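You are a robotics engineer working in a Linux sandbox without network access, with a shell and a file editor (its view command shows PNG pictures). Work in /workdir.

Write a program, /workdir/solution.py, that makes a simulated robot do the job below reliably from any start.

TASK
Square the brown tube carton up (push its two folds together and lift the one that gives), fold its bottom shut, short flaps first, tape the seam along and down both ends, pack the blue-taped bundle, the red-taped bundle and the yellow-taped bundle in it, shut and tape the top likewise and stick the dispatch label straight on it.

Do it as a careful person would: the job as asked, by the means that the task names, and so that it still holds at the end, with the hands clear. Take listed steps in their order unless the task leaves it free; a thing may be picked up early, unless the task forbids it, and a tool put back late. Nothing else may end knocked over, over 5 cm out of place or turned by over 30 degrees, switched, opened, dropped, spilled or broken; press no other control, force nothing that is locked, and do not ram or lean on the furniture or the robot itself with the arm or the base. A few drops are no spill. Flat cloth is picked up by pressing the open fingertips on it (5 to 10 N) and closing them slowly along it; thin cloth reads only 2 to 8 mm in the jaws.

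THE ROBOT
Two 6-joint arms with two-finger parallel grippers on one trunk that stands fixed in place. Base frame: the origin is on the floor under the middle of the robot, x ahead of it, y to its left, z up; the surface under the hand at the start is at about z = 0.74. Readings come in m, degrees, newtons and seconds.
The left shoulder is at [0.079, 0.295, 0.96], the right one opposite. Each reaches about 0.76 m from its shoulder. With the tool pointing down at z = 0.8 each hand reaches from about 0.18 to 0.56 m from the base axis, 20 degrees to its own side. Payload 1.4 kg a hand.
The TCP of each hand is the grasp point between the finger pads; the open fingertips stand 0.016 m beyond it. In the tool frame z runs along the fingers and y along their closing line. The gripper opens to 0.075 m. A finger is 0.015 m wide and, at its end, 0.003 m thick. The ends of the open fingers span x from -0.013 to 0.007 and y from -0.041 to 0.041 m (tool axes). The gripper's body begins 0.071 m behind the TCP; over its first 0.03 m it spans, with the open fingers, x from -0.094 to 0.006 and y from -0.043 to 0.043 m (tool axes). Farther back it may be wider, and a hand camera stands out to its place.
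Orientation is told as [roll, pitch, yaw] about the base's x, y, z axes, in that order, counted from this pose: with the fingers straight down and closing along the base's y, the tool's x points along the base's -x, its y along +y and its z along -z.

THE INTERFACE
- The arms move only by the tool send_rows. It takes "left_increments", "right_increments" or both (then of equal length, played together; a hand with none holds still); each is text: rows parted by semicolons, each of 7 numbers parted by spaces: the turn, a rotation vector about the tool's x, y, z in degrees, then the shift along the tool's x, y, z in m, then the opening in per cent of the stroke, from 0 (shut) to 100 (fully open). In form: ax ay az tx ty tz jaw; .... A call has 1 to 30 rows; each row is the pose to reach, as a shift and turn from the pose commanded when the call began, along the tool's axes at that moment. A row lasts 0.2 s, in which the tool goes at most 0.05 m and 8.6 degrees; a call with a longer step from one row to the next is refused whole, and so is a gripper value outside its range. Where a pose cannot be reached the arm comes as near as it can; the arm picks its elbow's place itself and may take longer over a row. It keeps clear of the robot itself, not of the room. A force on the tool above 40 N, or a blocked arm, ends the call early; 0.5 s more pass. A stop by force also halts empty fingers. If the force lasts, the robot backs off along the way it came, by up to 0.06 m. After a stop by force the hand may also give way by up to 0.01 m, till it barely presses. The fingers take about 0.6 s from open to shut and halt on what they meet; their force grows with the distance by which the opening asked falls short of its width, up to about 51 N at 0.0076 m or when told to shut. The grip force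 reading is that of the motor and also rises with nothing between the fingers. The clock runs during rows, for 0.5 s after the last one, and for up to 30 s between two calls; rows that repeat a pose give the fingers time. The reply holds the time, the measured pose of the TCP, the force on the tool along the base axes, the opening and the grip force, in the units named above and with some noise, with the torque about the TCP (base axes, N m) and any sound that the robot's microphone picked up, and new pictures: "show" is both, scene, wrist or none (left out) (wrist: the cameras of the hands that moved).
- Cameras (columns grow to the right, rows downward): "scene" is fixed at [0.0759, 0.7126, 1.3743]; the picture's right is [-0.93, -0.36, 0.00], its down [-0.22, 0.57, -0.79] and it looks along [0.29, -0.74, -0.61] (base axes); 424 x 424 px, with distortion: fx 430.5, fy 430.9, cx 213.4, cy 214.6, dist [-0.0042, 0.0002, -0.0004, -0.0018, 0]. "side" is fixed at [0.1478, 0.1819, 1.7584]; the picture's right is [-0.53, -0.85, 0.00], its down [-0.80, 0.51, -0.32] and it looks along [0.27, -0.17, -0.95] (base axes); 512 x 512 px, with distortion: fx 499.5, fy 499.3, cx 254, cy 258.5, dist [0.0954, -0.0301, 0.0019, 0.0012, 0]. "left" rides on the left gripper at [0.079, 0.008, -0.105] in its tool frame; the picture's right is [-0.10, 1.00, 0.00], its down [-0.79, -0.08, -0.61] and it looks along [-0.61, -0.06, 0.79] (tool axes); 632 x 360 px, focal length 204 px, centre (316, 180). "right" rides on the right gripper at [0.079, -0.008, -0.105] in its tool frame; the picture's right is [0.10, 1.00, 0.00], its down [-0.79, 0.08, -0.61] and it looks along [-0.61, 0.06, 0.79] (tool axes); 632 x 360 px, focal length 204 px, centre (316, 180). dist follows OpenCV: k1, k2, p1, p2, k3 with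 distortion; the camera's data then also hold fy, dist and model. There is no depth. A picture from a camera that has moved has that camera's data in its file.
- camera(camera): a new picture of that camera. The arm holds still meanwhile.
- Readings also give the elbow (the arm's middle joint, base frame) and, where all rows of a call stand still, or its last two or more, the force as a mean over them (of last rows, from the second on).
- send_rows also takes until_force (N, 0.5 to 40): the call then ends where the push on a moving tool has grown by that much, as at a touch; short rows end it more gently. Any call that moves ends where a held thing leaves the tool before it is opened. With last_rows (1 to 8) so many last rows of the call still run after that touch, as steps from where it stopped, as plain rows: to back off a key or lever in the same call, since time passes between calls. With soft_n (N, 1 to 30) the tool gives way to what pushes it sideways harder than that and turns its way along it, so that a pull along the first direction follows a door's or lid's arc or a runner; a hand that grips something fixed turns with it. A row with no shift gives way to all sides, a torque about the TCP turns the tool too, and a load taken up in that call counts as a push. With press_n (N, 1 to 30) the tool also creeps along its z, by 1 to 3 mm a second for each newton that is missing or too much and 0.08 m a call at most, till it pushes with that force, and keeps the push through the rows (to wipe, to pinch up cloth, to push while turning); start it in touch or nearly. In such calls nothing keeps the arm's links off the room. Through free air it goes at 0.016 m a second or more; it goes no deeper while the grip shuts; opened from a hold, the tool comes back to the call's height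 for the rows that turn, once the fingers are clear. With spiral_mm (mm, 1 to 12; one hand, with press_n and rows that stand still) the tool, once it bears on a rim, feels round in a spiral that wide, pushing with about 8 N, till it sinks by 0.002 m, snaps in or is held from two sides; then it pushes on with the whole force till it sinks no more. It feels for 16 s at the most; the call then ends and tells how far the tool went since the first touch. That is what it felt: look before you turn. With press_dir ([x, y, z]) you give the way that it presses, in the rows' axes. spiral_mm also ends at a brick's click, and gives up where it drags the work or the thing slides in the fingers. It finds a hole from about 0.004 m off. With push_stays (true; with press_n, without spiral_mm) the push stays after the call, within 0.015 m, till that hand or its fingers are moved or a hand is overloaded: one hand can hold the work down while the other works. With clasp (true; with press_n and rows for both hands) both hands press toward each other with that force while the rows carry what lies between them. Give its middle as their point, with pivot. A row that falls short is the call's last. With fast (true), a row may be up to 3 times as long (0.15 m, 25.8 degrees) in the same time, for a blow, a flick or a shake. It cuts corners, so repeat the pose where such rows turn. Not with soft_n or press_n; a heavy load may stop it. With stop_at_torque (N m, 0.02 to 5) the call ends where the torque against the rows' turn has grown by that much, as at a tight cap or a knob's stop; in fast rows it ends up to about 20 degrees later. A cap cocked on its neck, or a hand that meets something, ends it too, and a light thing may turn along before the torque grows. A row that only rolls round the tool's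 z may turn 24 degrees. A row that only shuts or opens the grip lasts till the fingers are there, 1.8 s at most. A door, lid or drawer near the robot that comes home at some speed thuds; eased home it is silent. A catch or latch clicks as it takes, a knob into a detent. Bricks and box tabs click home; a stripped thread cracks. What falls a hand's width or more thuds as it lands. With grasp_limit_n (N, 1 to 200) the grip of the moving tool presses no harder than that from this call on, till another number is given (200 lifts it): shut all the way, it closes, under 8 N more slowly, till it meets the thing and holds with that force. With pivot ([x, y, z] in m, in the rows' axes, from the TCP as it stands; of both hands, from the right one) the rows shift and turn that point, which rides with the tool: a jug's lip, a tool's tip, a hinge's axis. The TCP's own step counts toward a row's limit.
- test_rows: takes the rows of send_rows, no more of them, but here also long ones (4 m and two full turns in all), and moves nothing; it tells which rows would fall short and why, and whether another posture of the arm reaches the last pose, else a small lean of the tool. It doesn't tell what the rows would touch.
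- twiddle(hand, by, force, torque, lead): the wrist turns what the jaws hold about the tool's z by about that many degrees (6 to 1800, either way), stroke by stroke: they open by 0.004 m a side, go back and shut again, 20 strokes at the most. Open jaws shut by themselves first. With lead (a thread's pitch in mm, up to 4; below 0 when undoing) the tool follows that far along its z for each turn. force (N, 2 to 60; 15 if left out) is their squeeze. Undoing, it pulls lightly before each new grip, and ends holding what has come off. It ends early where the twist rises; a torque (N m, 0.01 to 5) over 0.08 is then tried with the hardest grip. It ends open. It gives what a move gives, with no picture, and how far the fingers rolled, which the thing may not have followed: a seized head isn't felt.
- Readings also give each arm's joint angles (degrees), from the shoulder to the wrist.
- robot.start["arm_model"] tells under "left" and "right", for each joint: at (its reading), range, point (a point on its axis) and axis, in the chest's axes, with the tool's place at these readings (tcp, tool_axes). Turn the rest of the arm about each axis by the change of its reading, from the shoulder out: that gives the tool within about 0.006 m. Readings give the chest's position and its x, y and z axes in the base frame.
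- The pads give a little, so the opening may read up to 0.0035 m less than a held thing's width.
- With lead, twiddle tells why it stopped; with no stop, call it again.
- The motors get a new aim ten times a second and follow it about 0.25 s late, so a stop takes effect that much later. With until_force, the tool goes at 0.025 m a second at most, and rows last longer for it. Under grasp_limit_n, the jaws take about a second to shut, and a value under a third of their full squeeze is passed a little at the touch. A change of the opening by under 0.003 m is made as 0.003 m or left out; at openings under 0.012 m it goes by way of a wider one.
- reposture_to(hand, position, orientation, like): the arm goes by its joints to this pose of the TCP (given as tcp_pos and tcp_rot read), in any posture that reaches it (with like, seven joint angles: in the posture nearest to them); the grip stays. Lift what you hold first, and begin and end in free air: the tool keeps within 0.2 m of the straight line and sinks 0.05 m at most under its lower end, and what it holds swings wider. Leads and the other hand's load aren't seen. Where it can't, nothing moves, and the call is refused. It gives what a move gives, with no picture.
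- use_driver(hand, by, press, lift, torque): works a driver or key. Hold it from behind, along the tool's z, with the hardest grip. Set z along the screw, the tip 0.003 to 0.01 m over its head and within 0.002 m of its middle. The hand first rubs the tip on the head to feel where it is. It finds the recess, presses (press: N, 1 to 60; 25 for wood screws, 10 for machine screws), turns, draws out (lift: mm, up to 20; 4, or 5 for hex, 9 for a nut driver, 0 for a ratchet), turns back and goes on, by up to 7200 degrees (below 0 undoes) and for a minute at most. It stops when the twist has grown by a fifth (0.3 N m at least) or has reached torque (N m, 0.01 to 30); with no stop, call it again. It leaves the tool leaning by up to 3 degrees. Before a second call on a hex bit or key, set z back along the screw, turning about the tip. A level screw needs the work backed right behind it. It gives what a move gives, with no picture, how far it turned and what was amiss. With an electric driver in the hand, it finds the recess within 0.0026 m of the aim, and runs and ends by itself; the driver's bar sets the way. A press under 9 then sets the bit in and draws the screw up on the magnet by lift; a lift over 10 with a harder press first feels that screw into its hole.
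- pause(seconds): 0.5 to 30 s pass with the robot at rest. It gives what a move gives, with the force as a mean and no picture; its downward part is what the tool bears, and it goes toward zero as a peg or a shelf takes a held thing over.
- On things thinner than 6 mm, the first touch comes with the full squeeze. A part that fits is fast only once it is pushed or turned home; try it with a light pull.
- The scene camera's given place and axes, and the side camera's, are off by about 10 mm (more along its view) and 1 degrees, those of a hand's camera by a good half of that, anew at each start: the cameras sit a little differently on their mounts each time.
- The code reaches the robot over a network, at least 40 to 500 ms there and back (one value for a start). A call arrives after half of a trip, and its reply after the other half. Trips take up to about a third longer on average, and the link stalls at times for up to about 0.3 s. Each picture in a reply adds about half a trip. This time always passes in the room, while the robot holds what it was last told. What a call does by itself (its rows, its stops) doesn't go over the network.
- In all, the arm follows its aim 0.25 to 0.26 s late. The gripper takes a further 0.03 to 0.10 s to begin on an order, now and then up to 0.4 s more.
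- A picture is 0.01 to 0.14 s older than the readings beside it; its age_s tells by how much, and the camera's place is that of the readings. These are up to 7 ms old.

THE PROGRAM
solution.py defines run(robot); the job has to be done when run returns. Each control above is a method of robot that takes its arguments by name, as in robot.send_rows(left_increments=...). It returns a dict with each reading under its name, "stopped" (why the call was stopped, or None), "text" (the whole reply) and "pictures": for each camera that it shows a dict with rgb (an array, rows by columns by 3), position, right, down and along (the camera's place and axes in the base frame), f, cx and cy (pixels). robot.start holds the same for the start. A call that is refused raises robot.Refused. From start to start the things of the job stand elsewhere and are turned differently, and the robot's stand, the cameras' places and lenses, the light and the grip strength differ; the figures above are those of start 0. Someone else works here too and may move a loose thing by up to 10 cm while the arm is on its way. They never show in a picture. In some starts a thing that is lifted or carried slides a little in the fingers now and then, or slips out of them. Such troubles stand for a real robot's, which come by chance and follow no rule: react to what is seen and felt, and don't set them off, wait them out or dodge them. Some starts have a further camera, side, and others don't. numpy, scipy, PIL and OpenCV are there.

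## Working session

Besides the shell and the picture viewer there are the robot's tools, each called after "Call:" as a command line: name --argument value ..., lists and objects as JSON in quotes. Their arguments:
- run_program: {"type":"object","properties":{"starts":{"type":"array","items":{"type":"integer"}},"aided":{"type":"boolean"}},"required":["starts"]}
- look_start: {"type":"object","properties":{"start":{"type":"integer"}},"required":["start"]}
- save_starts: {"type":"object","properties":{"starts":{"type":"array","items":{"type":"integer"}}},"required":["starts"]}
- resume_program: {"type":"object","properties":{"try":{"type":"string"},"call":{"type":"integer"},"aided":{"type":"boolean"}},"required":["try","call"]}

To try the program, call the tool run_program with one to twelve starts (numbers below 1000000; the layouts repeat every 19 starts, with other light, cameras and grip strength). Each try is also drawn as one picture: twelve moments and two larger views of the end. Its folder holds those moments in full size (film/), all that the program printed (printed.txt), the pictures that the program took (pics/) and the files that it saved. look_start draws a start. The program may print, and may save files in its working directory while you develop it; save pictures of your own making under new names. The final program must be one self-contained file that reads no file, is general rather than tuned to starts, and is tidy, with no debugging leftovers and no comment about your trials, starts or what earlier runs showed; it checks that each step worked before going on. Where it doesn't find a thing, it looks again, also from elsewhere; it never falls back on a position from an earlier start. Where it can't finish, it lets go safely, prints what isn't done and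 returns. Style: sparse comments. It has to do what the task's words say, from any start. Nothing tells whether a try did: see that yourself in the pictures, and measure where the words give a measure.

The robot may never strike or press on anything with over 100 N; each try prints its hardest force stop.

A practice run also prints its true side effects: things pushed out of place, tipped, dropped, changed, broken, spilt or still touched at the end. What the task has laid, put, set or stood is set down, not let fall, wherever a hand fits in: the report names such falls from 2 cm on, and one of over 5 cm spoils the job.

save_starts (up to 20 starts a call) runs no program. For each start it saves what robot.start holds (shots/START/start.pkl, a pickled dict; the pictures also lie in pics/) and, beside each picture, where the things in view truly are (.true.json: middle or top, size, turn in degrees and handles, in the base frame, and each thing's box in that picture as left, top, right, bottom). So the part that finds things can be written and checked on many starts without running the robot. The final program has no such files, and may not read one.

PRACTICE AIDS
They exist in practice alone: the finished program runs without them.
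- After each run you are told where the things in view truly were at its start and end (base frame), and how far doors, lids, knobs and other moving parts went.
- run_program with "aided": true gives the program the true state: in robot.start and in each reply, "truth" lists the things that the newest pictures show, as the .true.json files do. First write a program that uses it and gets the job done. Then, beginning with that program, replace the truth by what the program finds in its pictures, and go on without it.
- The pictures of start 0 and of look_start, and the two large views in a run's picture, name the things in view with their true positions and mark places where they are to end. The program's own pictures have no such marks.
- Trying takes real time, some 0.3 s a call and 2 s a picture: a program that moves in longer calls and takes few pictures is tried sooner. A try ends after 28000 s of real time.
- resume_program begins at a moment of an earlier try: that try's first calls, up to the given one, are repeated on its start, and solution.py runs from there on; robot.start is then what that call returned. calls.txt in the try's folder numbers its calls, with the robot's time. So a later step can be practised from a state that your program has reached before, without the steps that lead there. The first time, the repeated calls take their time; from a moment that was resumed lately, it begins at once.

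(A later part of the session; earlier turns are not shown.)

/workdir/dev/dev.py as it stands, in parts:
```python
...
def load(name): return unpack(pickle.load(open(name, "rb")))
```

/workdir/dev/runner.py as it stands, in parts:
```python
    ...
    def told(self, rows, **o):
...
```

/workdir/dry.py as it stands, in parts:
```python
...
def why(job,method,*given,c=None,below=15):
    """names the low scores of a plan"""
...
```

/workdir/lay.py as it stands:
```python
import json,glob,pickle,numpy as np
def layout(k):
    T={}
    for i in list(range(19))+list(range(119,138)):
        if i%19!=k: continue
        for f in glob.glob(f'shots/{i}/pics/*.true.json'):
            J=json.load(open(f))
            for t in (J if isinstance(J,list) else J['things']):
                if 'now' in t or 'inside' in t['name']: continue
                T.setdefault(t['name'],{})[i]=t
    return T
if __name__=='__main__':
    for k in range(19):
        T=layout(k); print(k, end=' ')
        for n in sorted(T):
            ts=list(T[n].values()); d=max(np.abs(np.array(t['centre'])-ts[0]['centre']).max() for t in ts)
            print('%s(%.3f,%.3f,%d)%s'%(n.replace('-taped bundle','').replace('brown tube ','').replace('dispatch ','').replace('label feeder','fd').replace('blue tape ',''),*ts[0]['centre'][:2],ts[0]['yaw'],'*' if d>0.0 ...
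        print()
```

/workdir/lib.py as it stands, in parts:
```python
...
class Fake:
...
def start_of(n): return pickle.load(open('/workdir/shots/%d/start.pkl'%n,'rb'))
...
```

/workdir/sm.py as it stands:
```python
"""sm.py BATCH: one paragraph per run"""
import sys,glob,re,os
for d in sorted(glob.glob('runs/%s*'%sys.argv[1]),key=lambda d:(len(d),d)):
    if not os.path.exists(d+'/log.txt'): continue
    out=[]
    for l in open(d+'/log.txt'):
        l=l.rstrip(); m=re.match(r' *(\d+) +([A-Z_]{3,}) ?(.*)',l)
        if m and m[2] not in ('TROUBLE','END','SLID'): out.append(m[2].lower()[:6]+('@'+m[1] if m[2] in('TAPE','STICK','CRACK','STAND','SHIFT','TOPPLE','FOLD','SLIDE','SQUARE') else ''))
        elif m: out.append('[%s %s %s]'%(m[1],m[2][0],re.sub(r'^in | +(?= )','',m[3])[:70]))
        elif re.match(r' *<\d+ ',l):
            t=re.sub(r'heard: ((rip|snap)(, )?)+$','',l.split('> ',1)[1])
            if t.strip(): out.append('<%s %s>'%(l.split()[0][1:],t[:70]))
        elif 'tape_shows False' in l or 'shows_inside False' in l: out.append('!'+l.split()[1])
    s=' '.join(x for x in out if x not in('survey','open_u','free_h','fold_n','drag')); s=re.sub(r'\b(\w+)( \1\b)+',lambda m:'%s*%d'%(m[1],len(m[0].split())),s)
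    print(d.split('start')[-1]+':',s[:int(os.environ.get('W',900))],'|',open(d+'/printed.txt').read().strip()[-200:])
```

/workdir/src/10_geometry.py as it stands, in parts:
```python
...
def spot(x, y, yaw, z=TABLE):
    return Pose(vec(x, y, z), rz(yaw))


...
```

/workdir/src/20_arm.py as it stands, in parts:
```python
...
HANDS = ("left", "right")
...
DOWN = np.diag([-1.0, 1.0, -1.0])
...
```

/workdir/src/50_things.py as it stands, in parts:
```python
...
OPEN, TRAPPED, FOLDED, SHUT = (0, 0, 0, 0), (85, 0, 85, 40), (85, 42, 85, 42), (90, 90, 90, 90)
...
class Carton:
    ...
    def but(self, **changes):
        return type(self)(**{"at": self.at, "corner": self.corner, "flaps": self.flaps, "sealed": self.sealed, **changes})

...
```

```bash
cd /workdir; W=700 python3 sm.py 105 | cut -c1-900; W=170 ./lg 105_start4 "plan \|SLID" | sed -n '/ FOLD /,$p' | head -70 | head -c 9000
```

```text
0: park [65 S yellow bundle [12. 4. 7.] w38.3 -> [ 8. -18. 7.] w38.3] [68 S yellow bundle [ 8. -18. 7.] w38.3 -> [ 9. -18. 6.] w60.3] park [84 S red bundle [12. 1. 8.] w38.3 -> [ 8. -17. 8.] w38.3] [87 S red bundle [ 8. -17. 8.] w38.3 -> [ 9. -19. 8.] w60.3] park [102 T check_grip: the blue bundle has slid in the fingers] [109 S blue bundle [8. 3. 9.] w38.3 -> [ 8. 3. 11.] w60.3] park [133 S blue bundle [9. 4. 9.] w38.3 -> [-11. 15. 8.] w38.3] [136 S blue bundle [-11. 15. 8.] w38.3 -> [-11. 14. 8.] w60.3] slide@140 crack@155 square@180 [194 T square: the tube has stayed flat] crack@202 square@227 [227 T stand_by: there is no room for the arms] square@236 [236 T stand_by: there is no room for th | TROUBLE square_up there is no room for the arms
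1: park [66 S yellow bundle [-8. -5. 8.] w38.4 -> [-7. 4. 11.] w60.2] park [86 S red bundle [-9. -0. 8.] w38.4 -> [ 1. -5. 7.] w60.4] park [103 S blue bundle [-9. 0. 8.] w38.4 -> [ 3. -5. 8.] w38.4] [106 S blue bundle [ 3. -5. 8.] w38.4 -> [ 2. -5. 8.] w60.3] slide@110 crack@125 square@152 stand@171 crease*2 fold@209 [209 T stand_by: there is no room for the arms] fold@217 [224 T fold: the carton is not where it was] fold@233 [233 T stand_by: there is no room for the arms] fold@241 [241 T stand_by: there is no room for the arms] fold@249 [249 T stand_by: there is no room for the arms] fold@257 [257 T stand_by: there is no room for the arms] fold@265 [265 T stand_by: there is no room for the arm | TROUBLE close there is no room for the arms
2: park [65 S yellow bundle [-7. -5. 10.] w38.4 -> [-20. 9. 9.] w38.4] [68 S yellow bundle [-20. 9. 9.] w38.4 -> [-21. 9. 8.] w60.2] park [89 S red bundle [-0. -7. 10.] w38.1 -> [ 13. -10. 10.] w60.2] park [138 T park: the blue bundle cannot be taken hold of] park [169 S blue bundle [-14. -9. 13.] w38.4 -> [ 6. -9. 1.] w38.1] [172 S blue bundle [ 6. -9. 1.] w38.1 -> [ 6. -10. 0.] w60.2] slide@176 crack@192 square@215 stand@234 crease*2 fold@272 [292 T fold_near: the flap is not in the fingers] fold@303 [317 T fold_near: the flap is not in the fingers] fold@328 tape@369 turn_g [383 S tape gun [-47. 23. 2.] w21.8 -> [-46. 23. 1.] w52.8] [400 S tape gun [ 40. -22. 20.] w21.4 -> [ 54. -15. 7.] w21. | TROUBLE pack there is no room for the arms
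4: park [63 S yellow bundle [-16. -20. 9.] w38.4 -> [26. 7. 11.] w38.4] [66 S yellow bundle [26. 7. 11.] w38.4 -> [26. 7. 8.] w60.5] park [86 S red bundle [-18. -13. 10.] w38.4 -> [-26. -5. 10.] w60.5] park [105 S blue bundle [-17. -10. 10.] w38.4 -> [-25. -6. 8.] w60.5] slide@109 crack@124 square@151 <152 stopped in row 9 (left hand): the arm was blocked; the commanded pose > [152 T move: a move was cut short (stopped in row 9 (left hand): the arm] square@160 stand@179 crease*2 fold@217 tape@254 turn_g [268 S tape gun [-60. 10. 6.] w21.9 -> [-58. 9. 5.] w52.9] [285 S tape gun [ 55. -10. 5.] w21.9 -> [ 60. -29. -3.] w21.9] <301 stopped in row 4 (left hand): the held thing left the tool; the com | TROUBLE close there is no room for the arms
9: park [68 S yellow bundle [-9. -2. 10.] w38.2 -> [-1. 3. 9.] w60.2] park [88 S red bundle [-10. 3. 7.] w38.4 -> [-4. -4. 5.] w60.2] park [108 S blue bundle [-9. 3. 9.] w38.2 -> [-3. -5. 7.] w60.2] slide@112 crack@128 square@153 stand@172 crease*2 fold@210 [210 T stand_by: there is no room for the arms] fold@218 [218 T stand_by: there is no room for the arms] fold@226 tape@273 [289 S tape gun [ 76. -24. 1.] w21.9 -> [ 61. -16. 8.] w21.9] <304 stopped in row 3 (left hand): the held thing left the tool; the comman> [304 T move: a move was cut short (stopped in row 3 (left hand): the held] [310 S tape gun [ 61. -16. 8.] w21.9 -> [ 76. -24. 1.] w21.9] [313 S tape gun [ 76. -24. 1.] w21.9 -> [ 77.  | TROUBLE close there is no room for the arms
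10: [30 T go: no way for the right hand] park [62 S yellow bundle [ -6. -13. 8.] w38.4 -> [-13. 8. 10.] w38.4] [65 S yellow bundle [-13. 8. 10.] w38.4 -> [-12. 8. 7.] w60.5] park*2 [82 S red bundle [-16. -1. 9.] w38.4 -> [ 6. -10. 15.] w38.4] [85 S red bundle [ 6. -10. 15.] w38.4 -> [ 6. -11. 11.] w60.2] slide@89 crack@105 square@129 stand@157 crease*2 fold@196 tape@233 turn_g [248 S tape gun [-74. 12. 5.] w21.8 -> [-75. 13. 5.] w52.9] <287 stopped in row 13 (left hand): the arm was blocked (hand on something > [287 T move: a move was cut short (stopped in row 13 (left hand): the arm] [297 S tape gun [ 73. -14. -0.] w21.8 -> [ 78. -15. -1.] w52.9] shift@314 <317 right hand out of reach, approach | TROUBLE pack there is no room for the arms
11: [73 T survey: not found: tape gun] [73 E t=123 cpu=19] | TROUBLE survey not found: tape gun
17: park [68 S yellow bundle [-1. 2. 9.] w38.4 -> [-4. 1. 11.] w60.2] park [87 S red bundle [0. 0. 9.] w38.4 -> [-2. -4. 9.] w60.2] park [102 T check_grip: the blue bundle has slid in the fingers] [109 S blue bundle [1. 0. 8.] w38.4 -> [ 0. -1. 7.] w60.2] park [135 S blue bundle [1. 1. 8.] w38.4 -> [-1. -3. 6.] w60.2] slide@139 crack@154 square@179 stand@198 crease <220 the left wrist leant on something, up to 5 N> crease fold@236 tape@273 turn_g [287 S tape gun [-60. 17. 3.] w21.8 -> [-60. 18. 4.] w52.8] <324 stopped in row 9 (left hand): the held thing left the tool; the comman> [324 S tape gun [ 62. -16. -0.] w21.8 -> [ 54. -11. 9.] w21.8] [324 T move: a move was cut short (stopped in row 9 ( | TROUBLE close a move was cut short (stopped in row 6 (right hand): the held thing left the tool; the commanded pose is now the measured one)
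 217 FOLD (0.450 -0.117 142.4)  t=388
 218     L[272 398 986.1] f[0.1 0.3 0.1] w29.9 
 224   inspect True C(0.378 -0.003 80.5) c88 f[50  0 52 -2] share [0.82] n 516 true(0.308 0.004 0.871 -99.0)
 225     L[472 58 980.3] f[-0.3  0.8  0.7] w29.9 
 226     L[473 57 980.5] f[-0.8  1.2  0.9] w2.8 car(310 9 871 -100)
 227     L[473 59 979.7] f[-0.6  1.4  0.8] w2.8 
 228     R[386 108 924.6] f[  0.3   0.6 -10.6] w0.0 lb84 rb78
 229     L[435 71 965.3] f[ 1.2 -3.7 -7.6] w2.8 car(313 2 871 -99) bb38 lb129 lw92 rb87
 230     R[330 39 1002.4] f[-0.8 -2.2  2.6] w0.0 lb88 rb84
 231     L[430 69 960.5] f[-0.3 -0.  -2.7] w2.8 car(315 -1 871 -99) bb48 fb-6 rb86
 232     L[430 67 959.8] f[ 0.  -0.9 -3.6] w2.8 
 232 FOLD_NEAR namespace(ease=np.fl  t=430
 233     R[331 39 1003.5] f[-0.8 -1.9  2.2] w29.9 
 235     R[283 -75 979.1] f[ 0.9  3.2 -1.8] w29.9 
 236     R[285 -75 979.1] f[-0.1  1.5 -1. ] w2.5 car(309 0 872 -101) fb-2
 237     R[285 -75 979.4] f[-0.6  0.4 -0.3] w2.5 
 239     R[337 -81 963.3] f[-4.6 -1.6 -4.3] w2.5 car(316 -2 871 -99) bt5 fb44
 240     R[330 -80 970.2] f[-3.5 -1.1 -2.6] w2.5 bt4 fb36
 241     R[325 -79 969.1] f[-1.6 -1.4 -1. ] w22.5 fb28
 242     R[322 -124 974.4] f[ 0.5 -0.3  0.4] w22.5 
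 242 DRAG namespace(ease=np.fl (0.450 -0.117 142.4)  t=453
 244     L[409 -42 959.5] f[-0.1  0.9 -2.7] w2.8 car(407 -194 871 -39) bb50 bt0
 245     L[411 -41 959.5] f[ 0.5  0.7 -2.8] w2.8 
 248   inspect True C(0.452 -0.121 142.1) c89 f[86 41 86 49] share [0.86] n 382 true(0.408 -0.195 0.871 -39.0)
 249     L[418 -39 967.2] f[ 0.2 -0.  -0.3] w2.8 car(411 -197 872 -38) bb42 lb86 lw90
 250     L[418 -39 967.4] f[ 0.3 -0.1 -0.5] w22.8 bb35
 251     L[377 -25 979.9] f[ 0.4 -0.2 -0.7] w22.8 
 254   inspect True C(0.453 -0.122 143.6) c88 f[85 28 86 33] share [0.96] n 509 true(0.410 -0.196 0.871 -37.0)
 254 TAPE   t=467
 254   spot (0.413 -0.375 41.9) 40 7.8s
 254 TURN_GUN (0.413 -0.375 41.9)  t=467
 256     R[274 -402 986.4] f[-0.1 -0.1  0.1] w52.7 car(411 -192 871 -39) bb32
 260   check tape gun True (0.443 -0.389 6.6) true(0.443 -0.398 0.769 5.0)
 261     R[387 -413 759.4] f[ 0.5  0.1 -2.8] w52.7 
 262     R[386 -411 748.7] f[ 0.5 -0.2 -2.5] w52.7 
 263     R[387 -413 748.6] f[ 0.5 -0.1 -2.6] w21.9 
 264     R[383 -426 749.3] f[-0.3 -0.3 -0.6] w21.9 gun(418 -382 770 40)
 265     R[383 -425 748.9] f[-0.1 -0.5 -2. ] w21.9 
 266     R[381 -426 749.9] f[-0.4  0.2  3.5] w21.9 gun(415 -383 769 40)
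 267     R[382 -425 748.6] f[ 0.3 -0.1 -2.2] w21.9 
 268     R[381 -426 748.6] f[ 0.3 -0.1 -2.2] w52.9 
 269     R[381 -426 808.0] f[ 0.1 -0.   0.8] w52.9 
 272   check tape gun True (0.415 -0.374 42.3) true(0.415 -0.383 0.769 41.0)
 276   check tape gun True (0.414 -0.375 41.6) true(0.415 -0.383 0.769 41.0)
 277     R[380 -429 756.3] f[ 0.9  0.4 -2.5] w52.9 
 278     R[380 -427 746.7] f[ 0.8  0.4 -2.2] w52.9 
 279     R[380 -427 746.8] f[ 1.1  0.5 -2.7] w21.9 
 280     R[380 -427 773.6] f[-0.3 -0.3  0.2] w21.9 gun(414 -383 794 40)
 283   grip tape gun [ 1.4 -0.3 -2.8 -0.2 -1.6 -0.1] share 0.61 n 198 est [ 0.415 -0.373  0.797] true(0.414 -0.383 0.795 40.0) tilt 0
 286     L[272 402 986.2] f[ 0.2 -0.1  0.4] w75.0 gun(606 -237 1083 -39)
 291   inspect True C(0.456 -0.119 142.0) c89 f[85 28 86 35] share [0.87] n 386 true(0.411 -0.192 0.871 -39.0)
 295   grip tape gun [ 1.1 -1.   1.3  0.2  0.9 -0.3] share 0.56 n 237 est [ 0.601 -0.227  1.076] true(0.606 -0.236 1.083 -39.0) tilt 90
 296     L[389 -73 993.4] f[ 0.1  0.6 -0.8] w75.0 fb31
 297     L[375 -61 947.1] f[ 1.1  1.  -3.7] w75.0 car(416 -171 871 -45) bt2
 298     L[368 -53 925.8] f[ 2.5 -0.3 -7. ] w55.9 car(423 -156 871 -49) fb28
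 299     L[368 -54 924.3] f[  4.2  -1.7 -12.1] w43.0 car(426 -153 871 -50)
 300     L[366 -57 922.4] f[  5.8  -2.9 -17.9] w32.0 car(429 -152 871 -50) fb23
   <301 send_rows> stopped in row 4 (left hand): the held thing left the tool; the commanded pose is now the measured one
 301     L[370 -66 931.1] f[0. 0. 0.] w26.0 gun(592 -236 1048 -64) car(434 -154 872 -48) fb20
 301  TROUBLE in move: a move was cut short (stopped in row 4 (left hand): the held
 301 FREE_HANDS   t=551
 303     L[336 -36 1018.1] f[-1.2  1.2  1.6] w26.0 car(429 -154 871 -47)
 305     R[521 -258 1176.4] f[ 0.4  0.5 -0.7] w21.9 gun(523 -304 1125 -93) car(421 -147 871 -48)
 308     R[380 -429 750.9] f[ 0.3  0.3 -1.2] w21.9 gun(415 -385 773 41)
 309     R[377 -429 746.5] f[ 1.3  0.6 -2. ] w21.9 gun(412 -385 769 40)
 310     R[377 -430 746.8] f[ 1.7  0.8 -2.8] w52.9 
 311     R[380 -427 806.2] f[-0.  -0.   0.6] w52.9 
 314   check tape gun True (0.412 -0.375 41.7) true(0.412 -0.385 0.769 40.0)
 320   locate None C(0.475 -0.081 132.8) c90 f[81 22 88 35] share [0.87, 0.37, 0.42, 0.49, 0.71, 0.87, 0.7] n 469 true(0.421 -0.147 0.871 -48.0)
 320   spot (0.451 -0.109 142.7) 35 9.6s
```

```bash
cd /workdir; for s in 1 9; do echo "== $s"; W=190 ./lg 105_start$s "^ *[0-9]* *[LR]\[\|SLID" | sed -n '/== stand_up/,$p' | head -28; done | head -c 9000
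```

```text
== 1
 171 == stand_up
 171   plan grasping 29 [facing=1 lean=52.2 along=-0.0179 bend=15.7] 0.1s
 171   spot (0.373 0.025 87.5) 18 14.8s
 171 STAND right (0.373 0.025 87.5)  t=303
 171   plan standing 29 [facing=0.214 lean=51.5 along=-0.0184 bend=17.6 last=85.1] 1.4s
 177   inspect True L(0.326 0.148 -90.0) c85 f[-1 -4  3 -6] share [0.84] n 356 true(0.325 0.150 0.742 -89.0)
 186   inspect True C(0.372 0.025 88.0) c85 f[-1  1  3 -7] share [0.72] n 345 true(0.297 0.037 0.871 -92.0)
 186 == close
 186 CREASE 2  t=348
 186   plan creasing 33 [swing=1.45 lean=72.1 along=-0.00214] 0.2s
 191   inspect True C(0.376 0.014 86.9) c83 f[-2  2  0 -7] share [0.82] n 379 true(0.302 0.032 0.871 -93.0)
 197   inspect True C(0.384 0.013 83.7) c88 f[-3  1 52 -1] share [0.89] n 302 true(0.310 0.029 0.871 -96.0)
 197 CREASE 0  t=371
 197   plan creasing 32 [swing=7.48 lean=71.3 along=-0.00135] 0.2s
 203   inspect True C(0.385 0.016 81.0) c86 f[ 0  1 52  0] share [0.63] n 336 true(0.310 0.029 0.871 -96.0)
 209   inspect True C(0.384 0.013 80.5) c86 f[52 -1 52 -1] share [0.87] n 305 true(0.308 0.027 0.871 -97.0)
 209   spot (0.398 -0.192 126.9) 39 9.9s
 209 FOLD (0.398 -0.192 126.9)  t=396
 209   plan folding -21 [lean=61.1 along=0.075 swing=0.344 near_lean=74.2 near_along=0.0879] 1.0s
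 209  TROUBLE in stand_by: there is no room for the arms
 209 FREE_HANDS   t=396
 217   locate None C(0.385 0.010 82.1) c87 f[50  0 50  0] share [0.85, 0.72, 0.79, 0.86, 0.72, 0.59, 0.66] n 398 true(0.308 0.027 0.871 -97.0)
 217   spot (0.400 -0.194 127.2) 38 9.6s
 217 FOLD (0.400 -0.194 127.2)  t=417
 217   plan folding 0 [lean=65.4 along=0.0756 swing=7.62 near_lean=75.3 near_along=0.0881] 1.1s
 224   inspect False C(0.385 0.010 82.1) c87 f[50  0 50  0] share [0.6] n 328 true(0.327 0.048 0.871 -104.0)
 224  TROUBLE in fold: the carton is not where it was
 224 FREE_HANDS   t=441
== 9
 172 == stand_up
 172   plan grasping 33 [facing=0.892 lean=48.9 along=-0.0204 bend=15.6] 0.1s
 172   spot (0.360 0.013 85.4) 18 14.0s
 172 STAND right (0.360 0.013 85.4)  t=315
 172   plan standing 32 [facing=0.991 lean=48.6 along=-0.0205 bend=17 last=84.9] 1.5s
 178   inspect True L(0.333 0.125 -89.4) c85 f[-1 -3  1 -3] share [0.82] n 368 true(0.332 0.126 0.742 -88.0)
 187   inspect True C(0.358 0.013 87.6) c84 f[-1  0  0  1] share [0.81] n 376 true(0.283 0.029 0.871 -94.0)
 187 == close
 187 CREASE 2  t=360
 187   plan creasing 31 [swing=2.75 lean=71.8 along=-0.00427] 0.1s
 192   inspect True C(0.357 0.012 86.0) c84 f[-2  2  0  2] share [0.81] n 411 true(0.283 0.029 0.871 -94.0)
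 198   inspect True C(0.361 0.011 83.9) c87 f[-3  3 55 -1] share [0.93] n 357 true(0.287 0.026 0.871 -96.0)
 198 CREASE 0  t=383
 198   plan creasing 32 [swing=7.85 lean=71.2 along=-0.00148] 0.1s
 204   inspect True C(0.361 0.014 81.7) c87 f[-1  2 55 -1] share [0.67] n 336 true(0.287 0.026 0.871 -96.0)
 210   inspect True C(0.364 0.011 80.5) c89 f[52 -2 55 -3] share [0.71] n 256 true(0.287 0.027 0.871 -97.0)
 210   spot (0.368 -0.218 135.2) 28 9.0s
 210 FOLD (0.368 -0.218 135.2)  t=409
 210   plan folding -12 [lean=60.4 along=0.075 swing=1.42 near_lean=73.9 near_along=0.088] 0.9s
 210  TROUBLE in stand_by: there is no room for the arms
 210 FREE_HANDS   t=409
 218   locate None C(0.361 0.011 82.6) c88 f[50 -1 43 -7] share [0.65, 0.55, 0.63, 0.72, 0.72, 0.64, 0.65, 0.63] n 353 true(0.287 0.027 0.871 -97.0)
 218   spot (0.366 -0.221 135.0) 28 9.3s
 218 FOLD (0.366 -0.221 135.0)  t=431
 218   plan folding -19 [lean=65 along=0.075 swing=0.215 near_lean=74 near_along=0.088] 1.0s
 218  TROUBLE in stand_by: there is no room for the arms
 218 FREE_HANDS   t=431
 226   locate None C(0.364 0.009 81.1) c89 f[50 -1 46  1] share [0.8, 0.63, 0.7, 0.81, 0.6, 0.5, 0.58] n 359 true(0.287 0.027 0.871 -97.0)
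```

```bash
cd /workdir; cat dry.py | head -c 3500; cat t3.py | head -c 3500; cat lib.py | head -c 2000
```

```text
"""offline: plans only, truth layouts"""
from lib import *
from lay import layout
GUNS={0:(0.343,-0.448,5),3:(0.784,-0.093,53),10:(0.343,-0.498,5),11:(0.777,-0.068,50),12:(0.343,-0.598,5),14:(0.343,-0.478,5),15:(0.493,-0.498,5),16:(0.493,-0.498,5),17:(0.393,-0.498,5)}
def world(k,cls):
    job=cls(Fake(start_of(k))); T={n:list(v.values())[0] for n,v in layout(k).items()}
    g=T.get('blue tape gun'); g=(*g['centre'][:2],g['yaw']) if g else GUNS[k]; job.note(GUN,g); F=spot(g[0],g[1],g[2]-5)
    for b in BUNDLES: t=T[b.name.replace(' ','-taped ')]; job.note(b,(*t['centre'][:2],t['yaw']+90))
    t=T['dispatch label']; job.note(LABEL,(*t['centre'][:2],t['yaw']+90))
    t=T.get('leaflet'); L=spot(*t['centre'][:2],t['yaw']+90) if t and t['centre'][0]>0.3 else F.along(0.32,0.5); L=L.along(-0.096); job.note(LEAFLET,(*L.p[:2],L.yaw))
    job.table=Box(F,(-0.21,-0.23,-1),(0.42,0.82,1)); job.boxes['walls']=[Box(F,(0.4,-2,-1),(1,2,1)),Box(F,(-2,-2,-1),(2,-0.21,1))]
    cells=PLAN+UP*TABLE; m=np.uint8((job.table.distance(cells)<0.005)|(Box(F,(-0.6,0.82,-1),(0.42,1.4,1)).distance(cells)<0.005)&(PLAN[...,0]>0.19))
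    job.footing=CELL*(cv2.distanceTransform(m,cv2.DIST_L2,3)-cv2.distanceTransform(1-m,cv2.DIST_L2,3))
    t=T['brown tube carton']; job.place(Lying(spot(*t['centre'][:2],t['yaw']),2)); return job
def cs(c): return ' '.join('%s=%.3g'%(k,v) for k,v in vars(c).items() if k!='ease')
def sp(P): return '(%.2f %.2f %.0f)'%(*P.p[:2],P.yaw)
def parked(job,out):
    for b in sorted(BUNDLES,key=lambda b:-norm(job.at[b.name].p-job.carton.at.p)):
        m=job.best(job.taking,job.at[b.name],b); goal=job.parking_place(b,m.grip)
        if goal: job.note(b,(*goal.p[:2],goal.yaw)); out.append('%s %.0f l%.0f>%s'%(b.name[0],m.ease,m.c.lean,sp(goal)))
        else: out.append('%s stays %s'%(b.name[0],[int(np.min(x)) for x in job.parking(job.at[b.name],b,m.grip)]))
PARAMS=0
def why(job,method,*given,c=None,below=15):
    """names the low scores of a plan"""
    c=c or job.best(method,*given).c; found=[]; n=[0]; cls=type(job)
    def add(name,s):
        s=np.ravel(s)
        if s.min()<below: found.append('%d:%s@%d=%.0f'%(n[0],name,s.argmin(),s.min()))
    def ball(s,b,first=0):
        d=b.distance(s.centres[...,first:-3,:])-s.radii[first:-3]; return first+d.reshape(-1,d.shape[-1]).min(0).argmin()
    def ease(*st,beside=None,touch=(),avoid=(),without=()):
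        n[0]+=1
        for o in (*st[1:],beside):
            if o: add('apart',st[0].apart(o))
        for s in st:
            h=s.hand[0].upper(); q=s.q-job.offset[s.hand]; lim=np.minimum(q-LOW,HIGH-q)
            add(h+'q%d'%(1+lim.reshape(-1,6).min(0).argmin()),5+3*lim.min(-1)); add(h+'reach',4+1500*s.reach)
            for name,g in job.boxes.items():
                if name not in ('carton',*without):
                    for i,b in enumerate(g): add('%s.%d-%s%d'%(h,ball(s,b),name.split()[0],i),s.gap(b))
            for i,b in enumerate(avoid): add('%s.%d-avoid%d'%(h,ball(s,b),i),s.gap(b))
            for i,b in enumerate((TABLE_TOP,*touch)): add('%s.%d-%s'%(h,ball(s,b,FINGERS),'touch%d'%(i-1) if i else 'table'),s.gap(b,FINGERS))
        return cls.ease(job,*st,beside=beside,touch=touch,avoid=avoid,without=without)
    def room(box,without=()):
        n[0]+=1; keep=job.boxes
        for name,g in keep.items():
            if name not in ('carton',*without): job.boxes={name:g}; add('room-'+name.split()[0],cls.room(job,box))
        job.boxes=keep; return cls.room(job,box,without)
    def support(box)from dry import *
from multiprocessing import Pool
def one(k):
    t=time.time(); job=world(k,Labelling); out=[]; parked(job,out); c=job.carton; out=[]; home=job.at[GUN.name]
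    def show(name,at,e,uses):
        out.append('%s %s %.0f'%(name,sp(at),e))
        if e<LOWEST: out.extend('{'+w+'}' for w in [why(job,*x) for x in uses] if float(w.split()[1])<LOWEST)
    squ=lambda at:[(job.cracking,c.but(at=at)),(job.squaring,c.but(at=at)),(job.grasping,c.but(at=at,corner=88),'right')]
    if min(job.best(job.cracking,c).ease,job.best(job.squaring,c).ease)<12:
        goal,e=job.best_spot(lambda at:squ(at)+[(job.sliding,c,at)],x=(0.25,c.at.p[0],0.6),y=(-0.25,c.at.p[1],0.35),yaw=(c.at.yaw-50,c.at.yaw,c.at.yaw+50)); show('sq',goal,e,squ(goal)+[(job.sliding,c,goal)]); c=c.but(at=goal)
    c=c.but(corner=88)
    for sealed in (False,True):
        job.place(c); more=[job.packing]*sealed
        at,e=job.folding_spot(c,'right',*more); u=Carton(at,sealed=sealed); show('fold',at,e,job.folding_uses(u)+[(job.standing,c,'right',at)]+[(m,u) for m in more])
        job.place(u); at,e=job.taping_spot(u); v=u.but(at=at,flaps=FOLDED); show('tape',at,e,[(job.taping,v),(job.dragging,u.but(flaps=TRAPPED),at)])
        job.place(v); g=job.at[GUN.name]
        if job.best(job.wielding,g).ease<8:
            goal,e=job.best_spot(lambda goal:[(job.turning,g,goal),(job.wielding,goal)],x=(0.22,g.p[0],0.7),y=(-0.65,g.p[1],0),yaw=(20,65,150)); show('gun',goal,e,[(job.turning,g,goal),(job.wielding,goal)]); job.note(GUN,(*goal.p[:2],goal.yaw))
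        v=v.but(flaps=SHUT); job.place(v)
        if not sealed:
            ly=lambda at:Lying(at.turned(rz(180)).along(y=0.2),90,OPEN,True); uses=lambda at:[(job.toppling,v.but(at=at)),(job.grasping,ly(at),'right'),(job.shifting,v,at)]
            at,e=job.best_spot(uses,x=(0.3,0.43,0.6),y=(-0.32,-0.13,0.1),yaw=(140,178,215)); show('topple',at,e,uses(at)); c=ly(at)
    hand=max(HANDS,key=lambda h:job.best(job.labelling,v,h).ease); show('label '+hand,v.at,job.best(job.labelling,v,hand).ease,[(job.labelling,v,hand)])
    show('back',home,job.best(job.turning,job.at[GUN.name],home).ease,[(job.turning,job.at[GUN.name],home)])
    return '%d '%k+' '.join(out)+' %.0fs'%(time.time()-t)
LOWEST=0
if __name__=='__main__':
    for s in Pool(2).imap(one,[int(a) for a in sys.argv[1:]] or range(19)): print(s,flush=True)
import glob as _g
for _f in sorted(_g.glob('/workdir/src/*.py'))+['/workdir/dev/dev.py']: exec(compile(open(_f).read(),_f,'exec'))
class Fake:
    class Refused(Exception): pass
    def __init__(self,start): self.start=start
def start_of(n): return pickle.load(open('/workdir/shots/%d/start.pkl'%n,'rb'))
def draw(v,shapes,name='',dim=True):
    im=np.uint8(np.clip(v.rgb[...,::-1],0,255)).copy()
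    if dim:
        m=cv2.resize(np.uint8(v.front<3),None,fx=4,fy=4,interpolation=cv2.INTER_NEAREST)[:im.shape[0],:im.shape[1]]
        im[:m.shape[0],:m.shape[1]][(m-cv2.erode(m,np.ones((3,3),np.uint8)))>0]=(255,0,255)
    for col,sol in shapes:
        s=outline(v,sol)
        if len(s):
            for p in v.project(between(np.vstack(sol),s)): cv2.circle(im,tuple(np.round(p).astype(int)),1,(0,255,0),-1)
    cv2.putText(im,name,(5,15),0,0.5,(0,255,255)); return im
def sheet(ims,cols,out='/workdir/v/m.png',scale=1):
    H=max(i.shape[0] for i in ims); W=max(i.shape[1] for i in ims); ims=[np.pad(i,((0,H-i.shape[0]),(0,W-i.shape[1]),(0,0))) for i in ims]
    ims+=[ims[0]*0]*(-len(ims)%cols); cv2.imwrite(out,cv2.resize(np.vstack([np.hstack(ims[i:i+cols]) for i in range(0,len(ims),cols)]),None,fx=scale,fy=scale,interpolation=cv2.INTER_AREA))
```

```bash
cd /workdir; cat dev/dev.py | head -c 4500; tail -c 900 dry.py; ls runs/105_start1 | head -50 | tr '\n' ' ' | head -c 900
```

```text
# ======================= development aids
import pickle, time, sys, zlib, base64
np.set_printoptions(precision=3, suppress=True, linewidth=200)
TRUTH = {}
STD = ("time_s", "left_", "right_", "chest ", "left joints allow", "right joints allow", "stops so far", "taken")
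class Spy:
    def __init__(self, robot, n=0):
        self.r = robot; self.start = robot.start; self.Refused = robot.Refused; self.n = n; self.t = 0; self.eat(robot.start)
    def eat(self, r):
        t = r.get("truth") or []
        if isinstance(t, dict): t = t.get("things", t)
        for x in t: TRUTH[x["name"]] = dict(x, n=self.n)
        self.t = r.get("time_s", self.t)
    def __getattr__(self, name):
        f = getattr(self.r, name)
        def g(**kw):
            self.n += 1
            try: r = f(**kw)
            except self.Refused as e: log("   <%d %s> REFUSED %s" % (self.n, name, e)); raise
            self.eat(r)
            extra = [l for l in r["text"].split("\n") if l and not l.startswith(STD)]
            if extra: log("   <%d %s> %s" % (self.n, name, " | ".join(extra)[:130]))
            return r
        return g
def log(*a):
    with open("log.txt", "a") as f: print(*a, file=f)
def show(P):
    return "(%.4f %.4f %.4f|%.1f)" % (*P.p, P.yaw)
def state_of(job):
    return {k: v for k, v in job.__dict__.items() if k not in ("robot", "reply", "first_views", "views")}
def plain(views):
    return [{k: v for k, v in view.__dict__.items() if k not in ("rgb", "tints", "front")} for view in views]
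def pack(o):
    if isinstance(o, (Pose, Box)) or type(o).__name__ in ("Carton", "Lying"): return ("@", type(o).__name__, pack(o.__dict__))
    if isinstance(o, dict): return {k: pack(v) for k, v in o.items()}
    if isinstance(o, list): return [pack(v) for v in o]
    return o
def unpack(o):
    if isinstance(o, tuple) and len(o) == 3 and isinstance(o[0], str) and o[0] == "@":
        x = object.__new__(globals()[o[1]]); x.__dict__.update(unpack(o[2])); return x
    if isinstance(o, dict): return {k: unpack(v) for k, v in o.items()}
    if isinstance(o, list): return [unpack(v) for v in o]
    return o
def save(name, o): pickle.dump(pack(o), open(name, "wb"))
def load(name): return unpack(pickle.load(open(name, "rb")))
'%(h,ball(s,b),i),s.gap(b))
            for i,b in enumerate((TABLE_TOP,*touch)): add('%s.%d-%s'%(h,ball(s,b,FINGERS),'touch%d'%(i-1) if i else 'table'),s.gap(b,FINGERS))
        return cls.ease(job,*st,beside=beside,touch=touch,avoid=avoid,without=without)
    def room(box,without=()):
        n[0]+=1; keep=job.boxes
        for name,g in keep.items():
            if name not in ('carton',*without): job.boxes={name:g}; add('room-'+name.split()[0],cls.room(job,box))
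        job.boxes=keep; return cls.room(job,box,without)
    def support(box): add('support',15+cls.support(job,box)); return cls.support(job,box)
    job.ease,job.room,job.support=ease,room,support
    try: m=method(*given,c)
    finally: del job.ease,job.room,job.support
    return '%s %.0f %s%s'%(method.__name__,np.min(m.ease),'[%s] '%cs(c) if PARAMS else '',' '.join(sorted(found,key=lambda f:float(f.split('=')[1]))[:4]))
calls.txt ck_0.pkl ck_110.pkl ck_125.pkl ck_152.pkl ck_171.pkl ck_186.pkl ck_197.pkl ck_209.pkl ck_217.pkl ck_224.pkl ck_233.pkl ck_241.pkl ck_249.pkl ck_257.pkl ck_265.pkl ck_273.pkl ck_281.pkl ck_49.pkl ck_70.pkl ck_90.pkl film film.png log.txt o_0055.jpg o_0062.jpg o_0070.jpg o_0074.jpg o_0081.jpg o_0090.jpg o_0094.jpg o_0101.jpg o_0110.jpg o_0118.jpg o_0125.jpg o_0132.jpg o_0152.jpg o_0159.jpg o_0171.jpg o_0177.jpg o_0186.jpg o_0191.jpg o_0197.jpg o_0203.jpg o_0209.jpg o_0217.jpg o_0224.jpg o_0233.jpg o_0241.jpg o_0249.jpg 
```

```bash
cd /workdir; cp -r src old/src_105; cat >> dry.py <<'E'
def resumed(run,call,cls=None):
    """the job as it stood at a checkpoint"""
    k=int(run.split('start')[1]); job=(cls or Labelling)(Fake(start_of(k%19))); job.__dict__.update(load('runs/%s/ck_%d.pkl'%(run,call)))
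    job.reply=dict(job.reply)
    for h in HANDS: job.reply[h+'_tcp_pos']=job.told[h].p; job.reply[h+'_tcp_rot']=Rotation.from_matrix(job.told[h].R@DOWN.T).as_euler('xyz',degrees=True)
    return job
E
cat > /tmp/a.py <<'E'
from dry import *
import dry; dry.PARAMS=1
for run,call,g in (('105_start1',209,(0.398,-0.192,126.9)),('105_start9',210,(0.368,-0.218,135.2))):
    job=resumed(run,call); c=job.carton
    print(why(job,job.folding,c,spot(*g))); print(why(job,job.folding,c,None)); print(why(job,job.dragging,c.but(flaps=TRAPPED),spot(*g)))
    for yaw in (80,85,90,95,100,110): print(yaw,why(job,job.folding,c.but(at=spot(*c.at.p[:2],yaw)),None))
E
export OMP_NUM_THREADS=1; PYTHONPATH=. python3 /tmp/a.py | cut -c1-220
```

```text
Traceback (most recent call last):
  File "/tmp/a.py", line 1, in <module>
    from dry import *
  File "/workdir/dry.py", line 2, in <module>
    from lib import *
  File "/workdir/lib.py", line 2, in <module>
    for _f in sorted(_g.glob('/workdir/src/*.py'))+['/workdir/dev/dev.py']: exec(compile(open(_f).read(),_f,'exec'))
                                                                            ~~~~^^^^^^^^^^^^^^^^^^^^^^^^^^^^^^^^^^^^
  File "/workdir/src/10_geometry.py", line 5, in <module>
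    import cv2
ModuleNotFoundError: No module named 'cv2'
```

```bash
cd /workdir; echo $PYTHONPATH; cat > py <<'E'
#!/bin/bash
cd /workdir; OMP_NUM_THREADS=1 PYTHONPATH=/workdir:$PYTHONPATH exec python3 "$@"
E
chmod +x py; ./py /tmp/a.py | cut -c1-220
```

```text
folding -21 [lean=61.1 along=0.075 swing=0.344 near_lean=74.2 near_along=0.0879] 1:Lq4@0=-21 5:apart@3=-15 8:Rq5@3=14
folding -21 [lean=61.1 along=0.075 swing=0.344 near_lean=74.2 near_along=0.0879] 1:Lq4@0=-21 2:apart@3=-15 5:Rq5@3=14
dragging 42 [lean=74 along=0.088] 
80 folding -27 [lean=61 along=0.075 swing=0.109 near_lean=74 near_along=0.0879] 1:Lq4@0=-27 2:apart@3=-16 1:Lreach@0=14
85 folding 8 [lean=67.6 along=0.0849 swing=4.65 near_lean=72.3 near_along=0.0874] 2:apart@3=2 1:Lq4@0=10 5:Rq5@3=13
90 folding 12 [lean=76.8 along=0.0903 swing=3.43 near_lean=85.2 near_along=0.0859] 2:apart@3=8 5:Rq5@3=13
95 folding -27 [lean=74 along=0.0873 swing=0.28 near_lean=82.6 near_along=0.075] 5:Rq4@4=-27 2:apart@3=-1 4:Lq4@0=3
100 folding -105 [lean=74.6 along=0.0893 swing=-0.258 near_lean=85.9 near_along=0.075] 5:Rq4@3=-105 4:Lq4@0=-11 2:apart@3=-0
110 folding -167 [lean=73.9 along=0.088 swing=-0.0275 near_lean=86 near_along=0.075] 5:Rq4@3=-167 4:Lq4@0=-33 2:apart@3=-1 4:L.24-trunk2@0=8
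folding -12 [lean=60.4 along=0.075 swing=1.42 near_lean=73.9 near_along=0.088] 1:Lq4@0=-12 5:apart@3=-10 8:Rq5@3=12
folding -12 [lean=60.4 along=0.075 swing=1.42 near_lean=73.9 near_along=0.088] 1:Lq4@0=-12 2:apart@3=-10 5:Rq5@3=12
dragging 37 [lean=74 along=0.088] 
80 folding -17 [lean=60 along=0.075 swing=0.513 near_lean=74 near_along=0.0881] 1:Lq4@0=-17 2:apart@3=-12 5:Rq5@3=13
85 folding 10 [lean=68.3 along=0.0838 swing=4.48 near_lean=71.9 near_along=0.0876] 2:apart@3=5 1:Lq4@0=13 5:Rq5@3=13
90 folding 10 [lean=79.1 along=0.0905 swing=1.15 near_lean=85.6 near_along=0.086] 2:apart@3=10 5:Rq5@4=11 4:Lq4@0=13
95 folding -24 [lean=72.9 along=0.0889 swing=0.222 near_lean=82.4 near_along=0.075] 5:Rq4@4=-24 4:Lq4@0=-7 2:apart@3=3
100 folding -92 [lean=74.8 along=0.0882 swing=0.873 near_lean=85.1 near_along=0.075] 5:Rq4@3=-92 4:Lq4@0=-21 2:apart@3=5
110 folding -143 [lean=74 along=0.088 swing=-0.0332 near_lean=86 near_along=0.075] 5:Rq4@3=-143 4:Lq4@0=-47 4:L.24-trunk2@0=-12 2:apart@3=3
```

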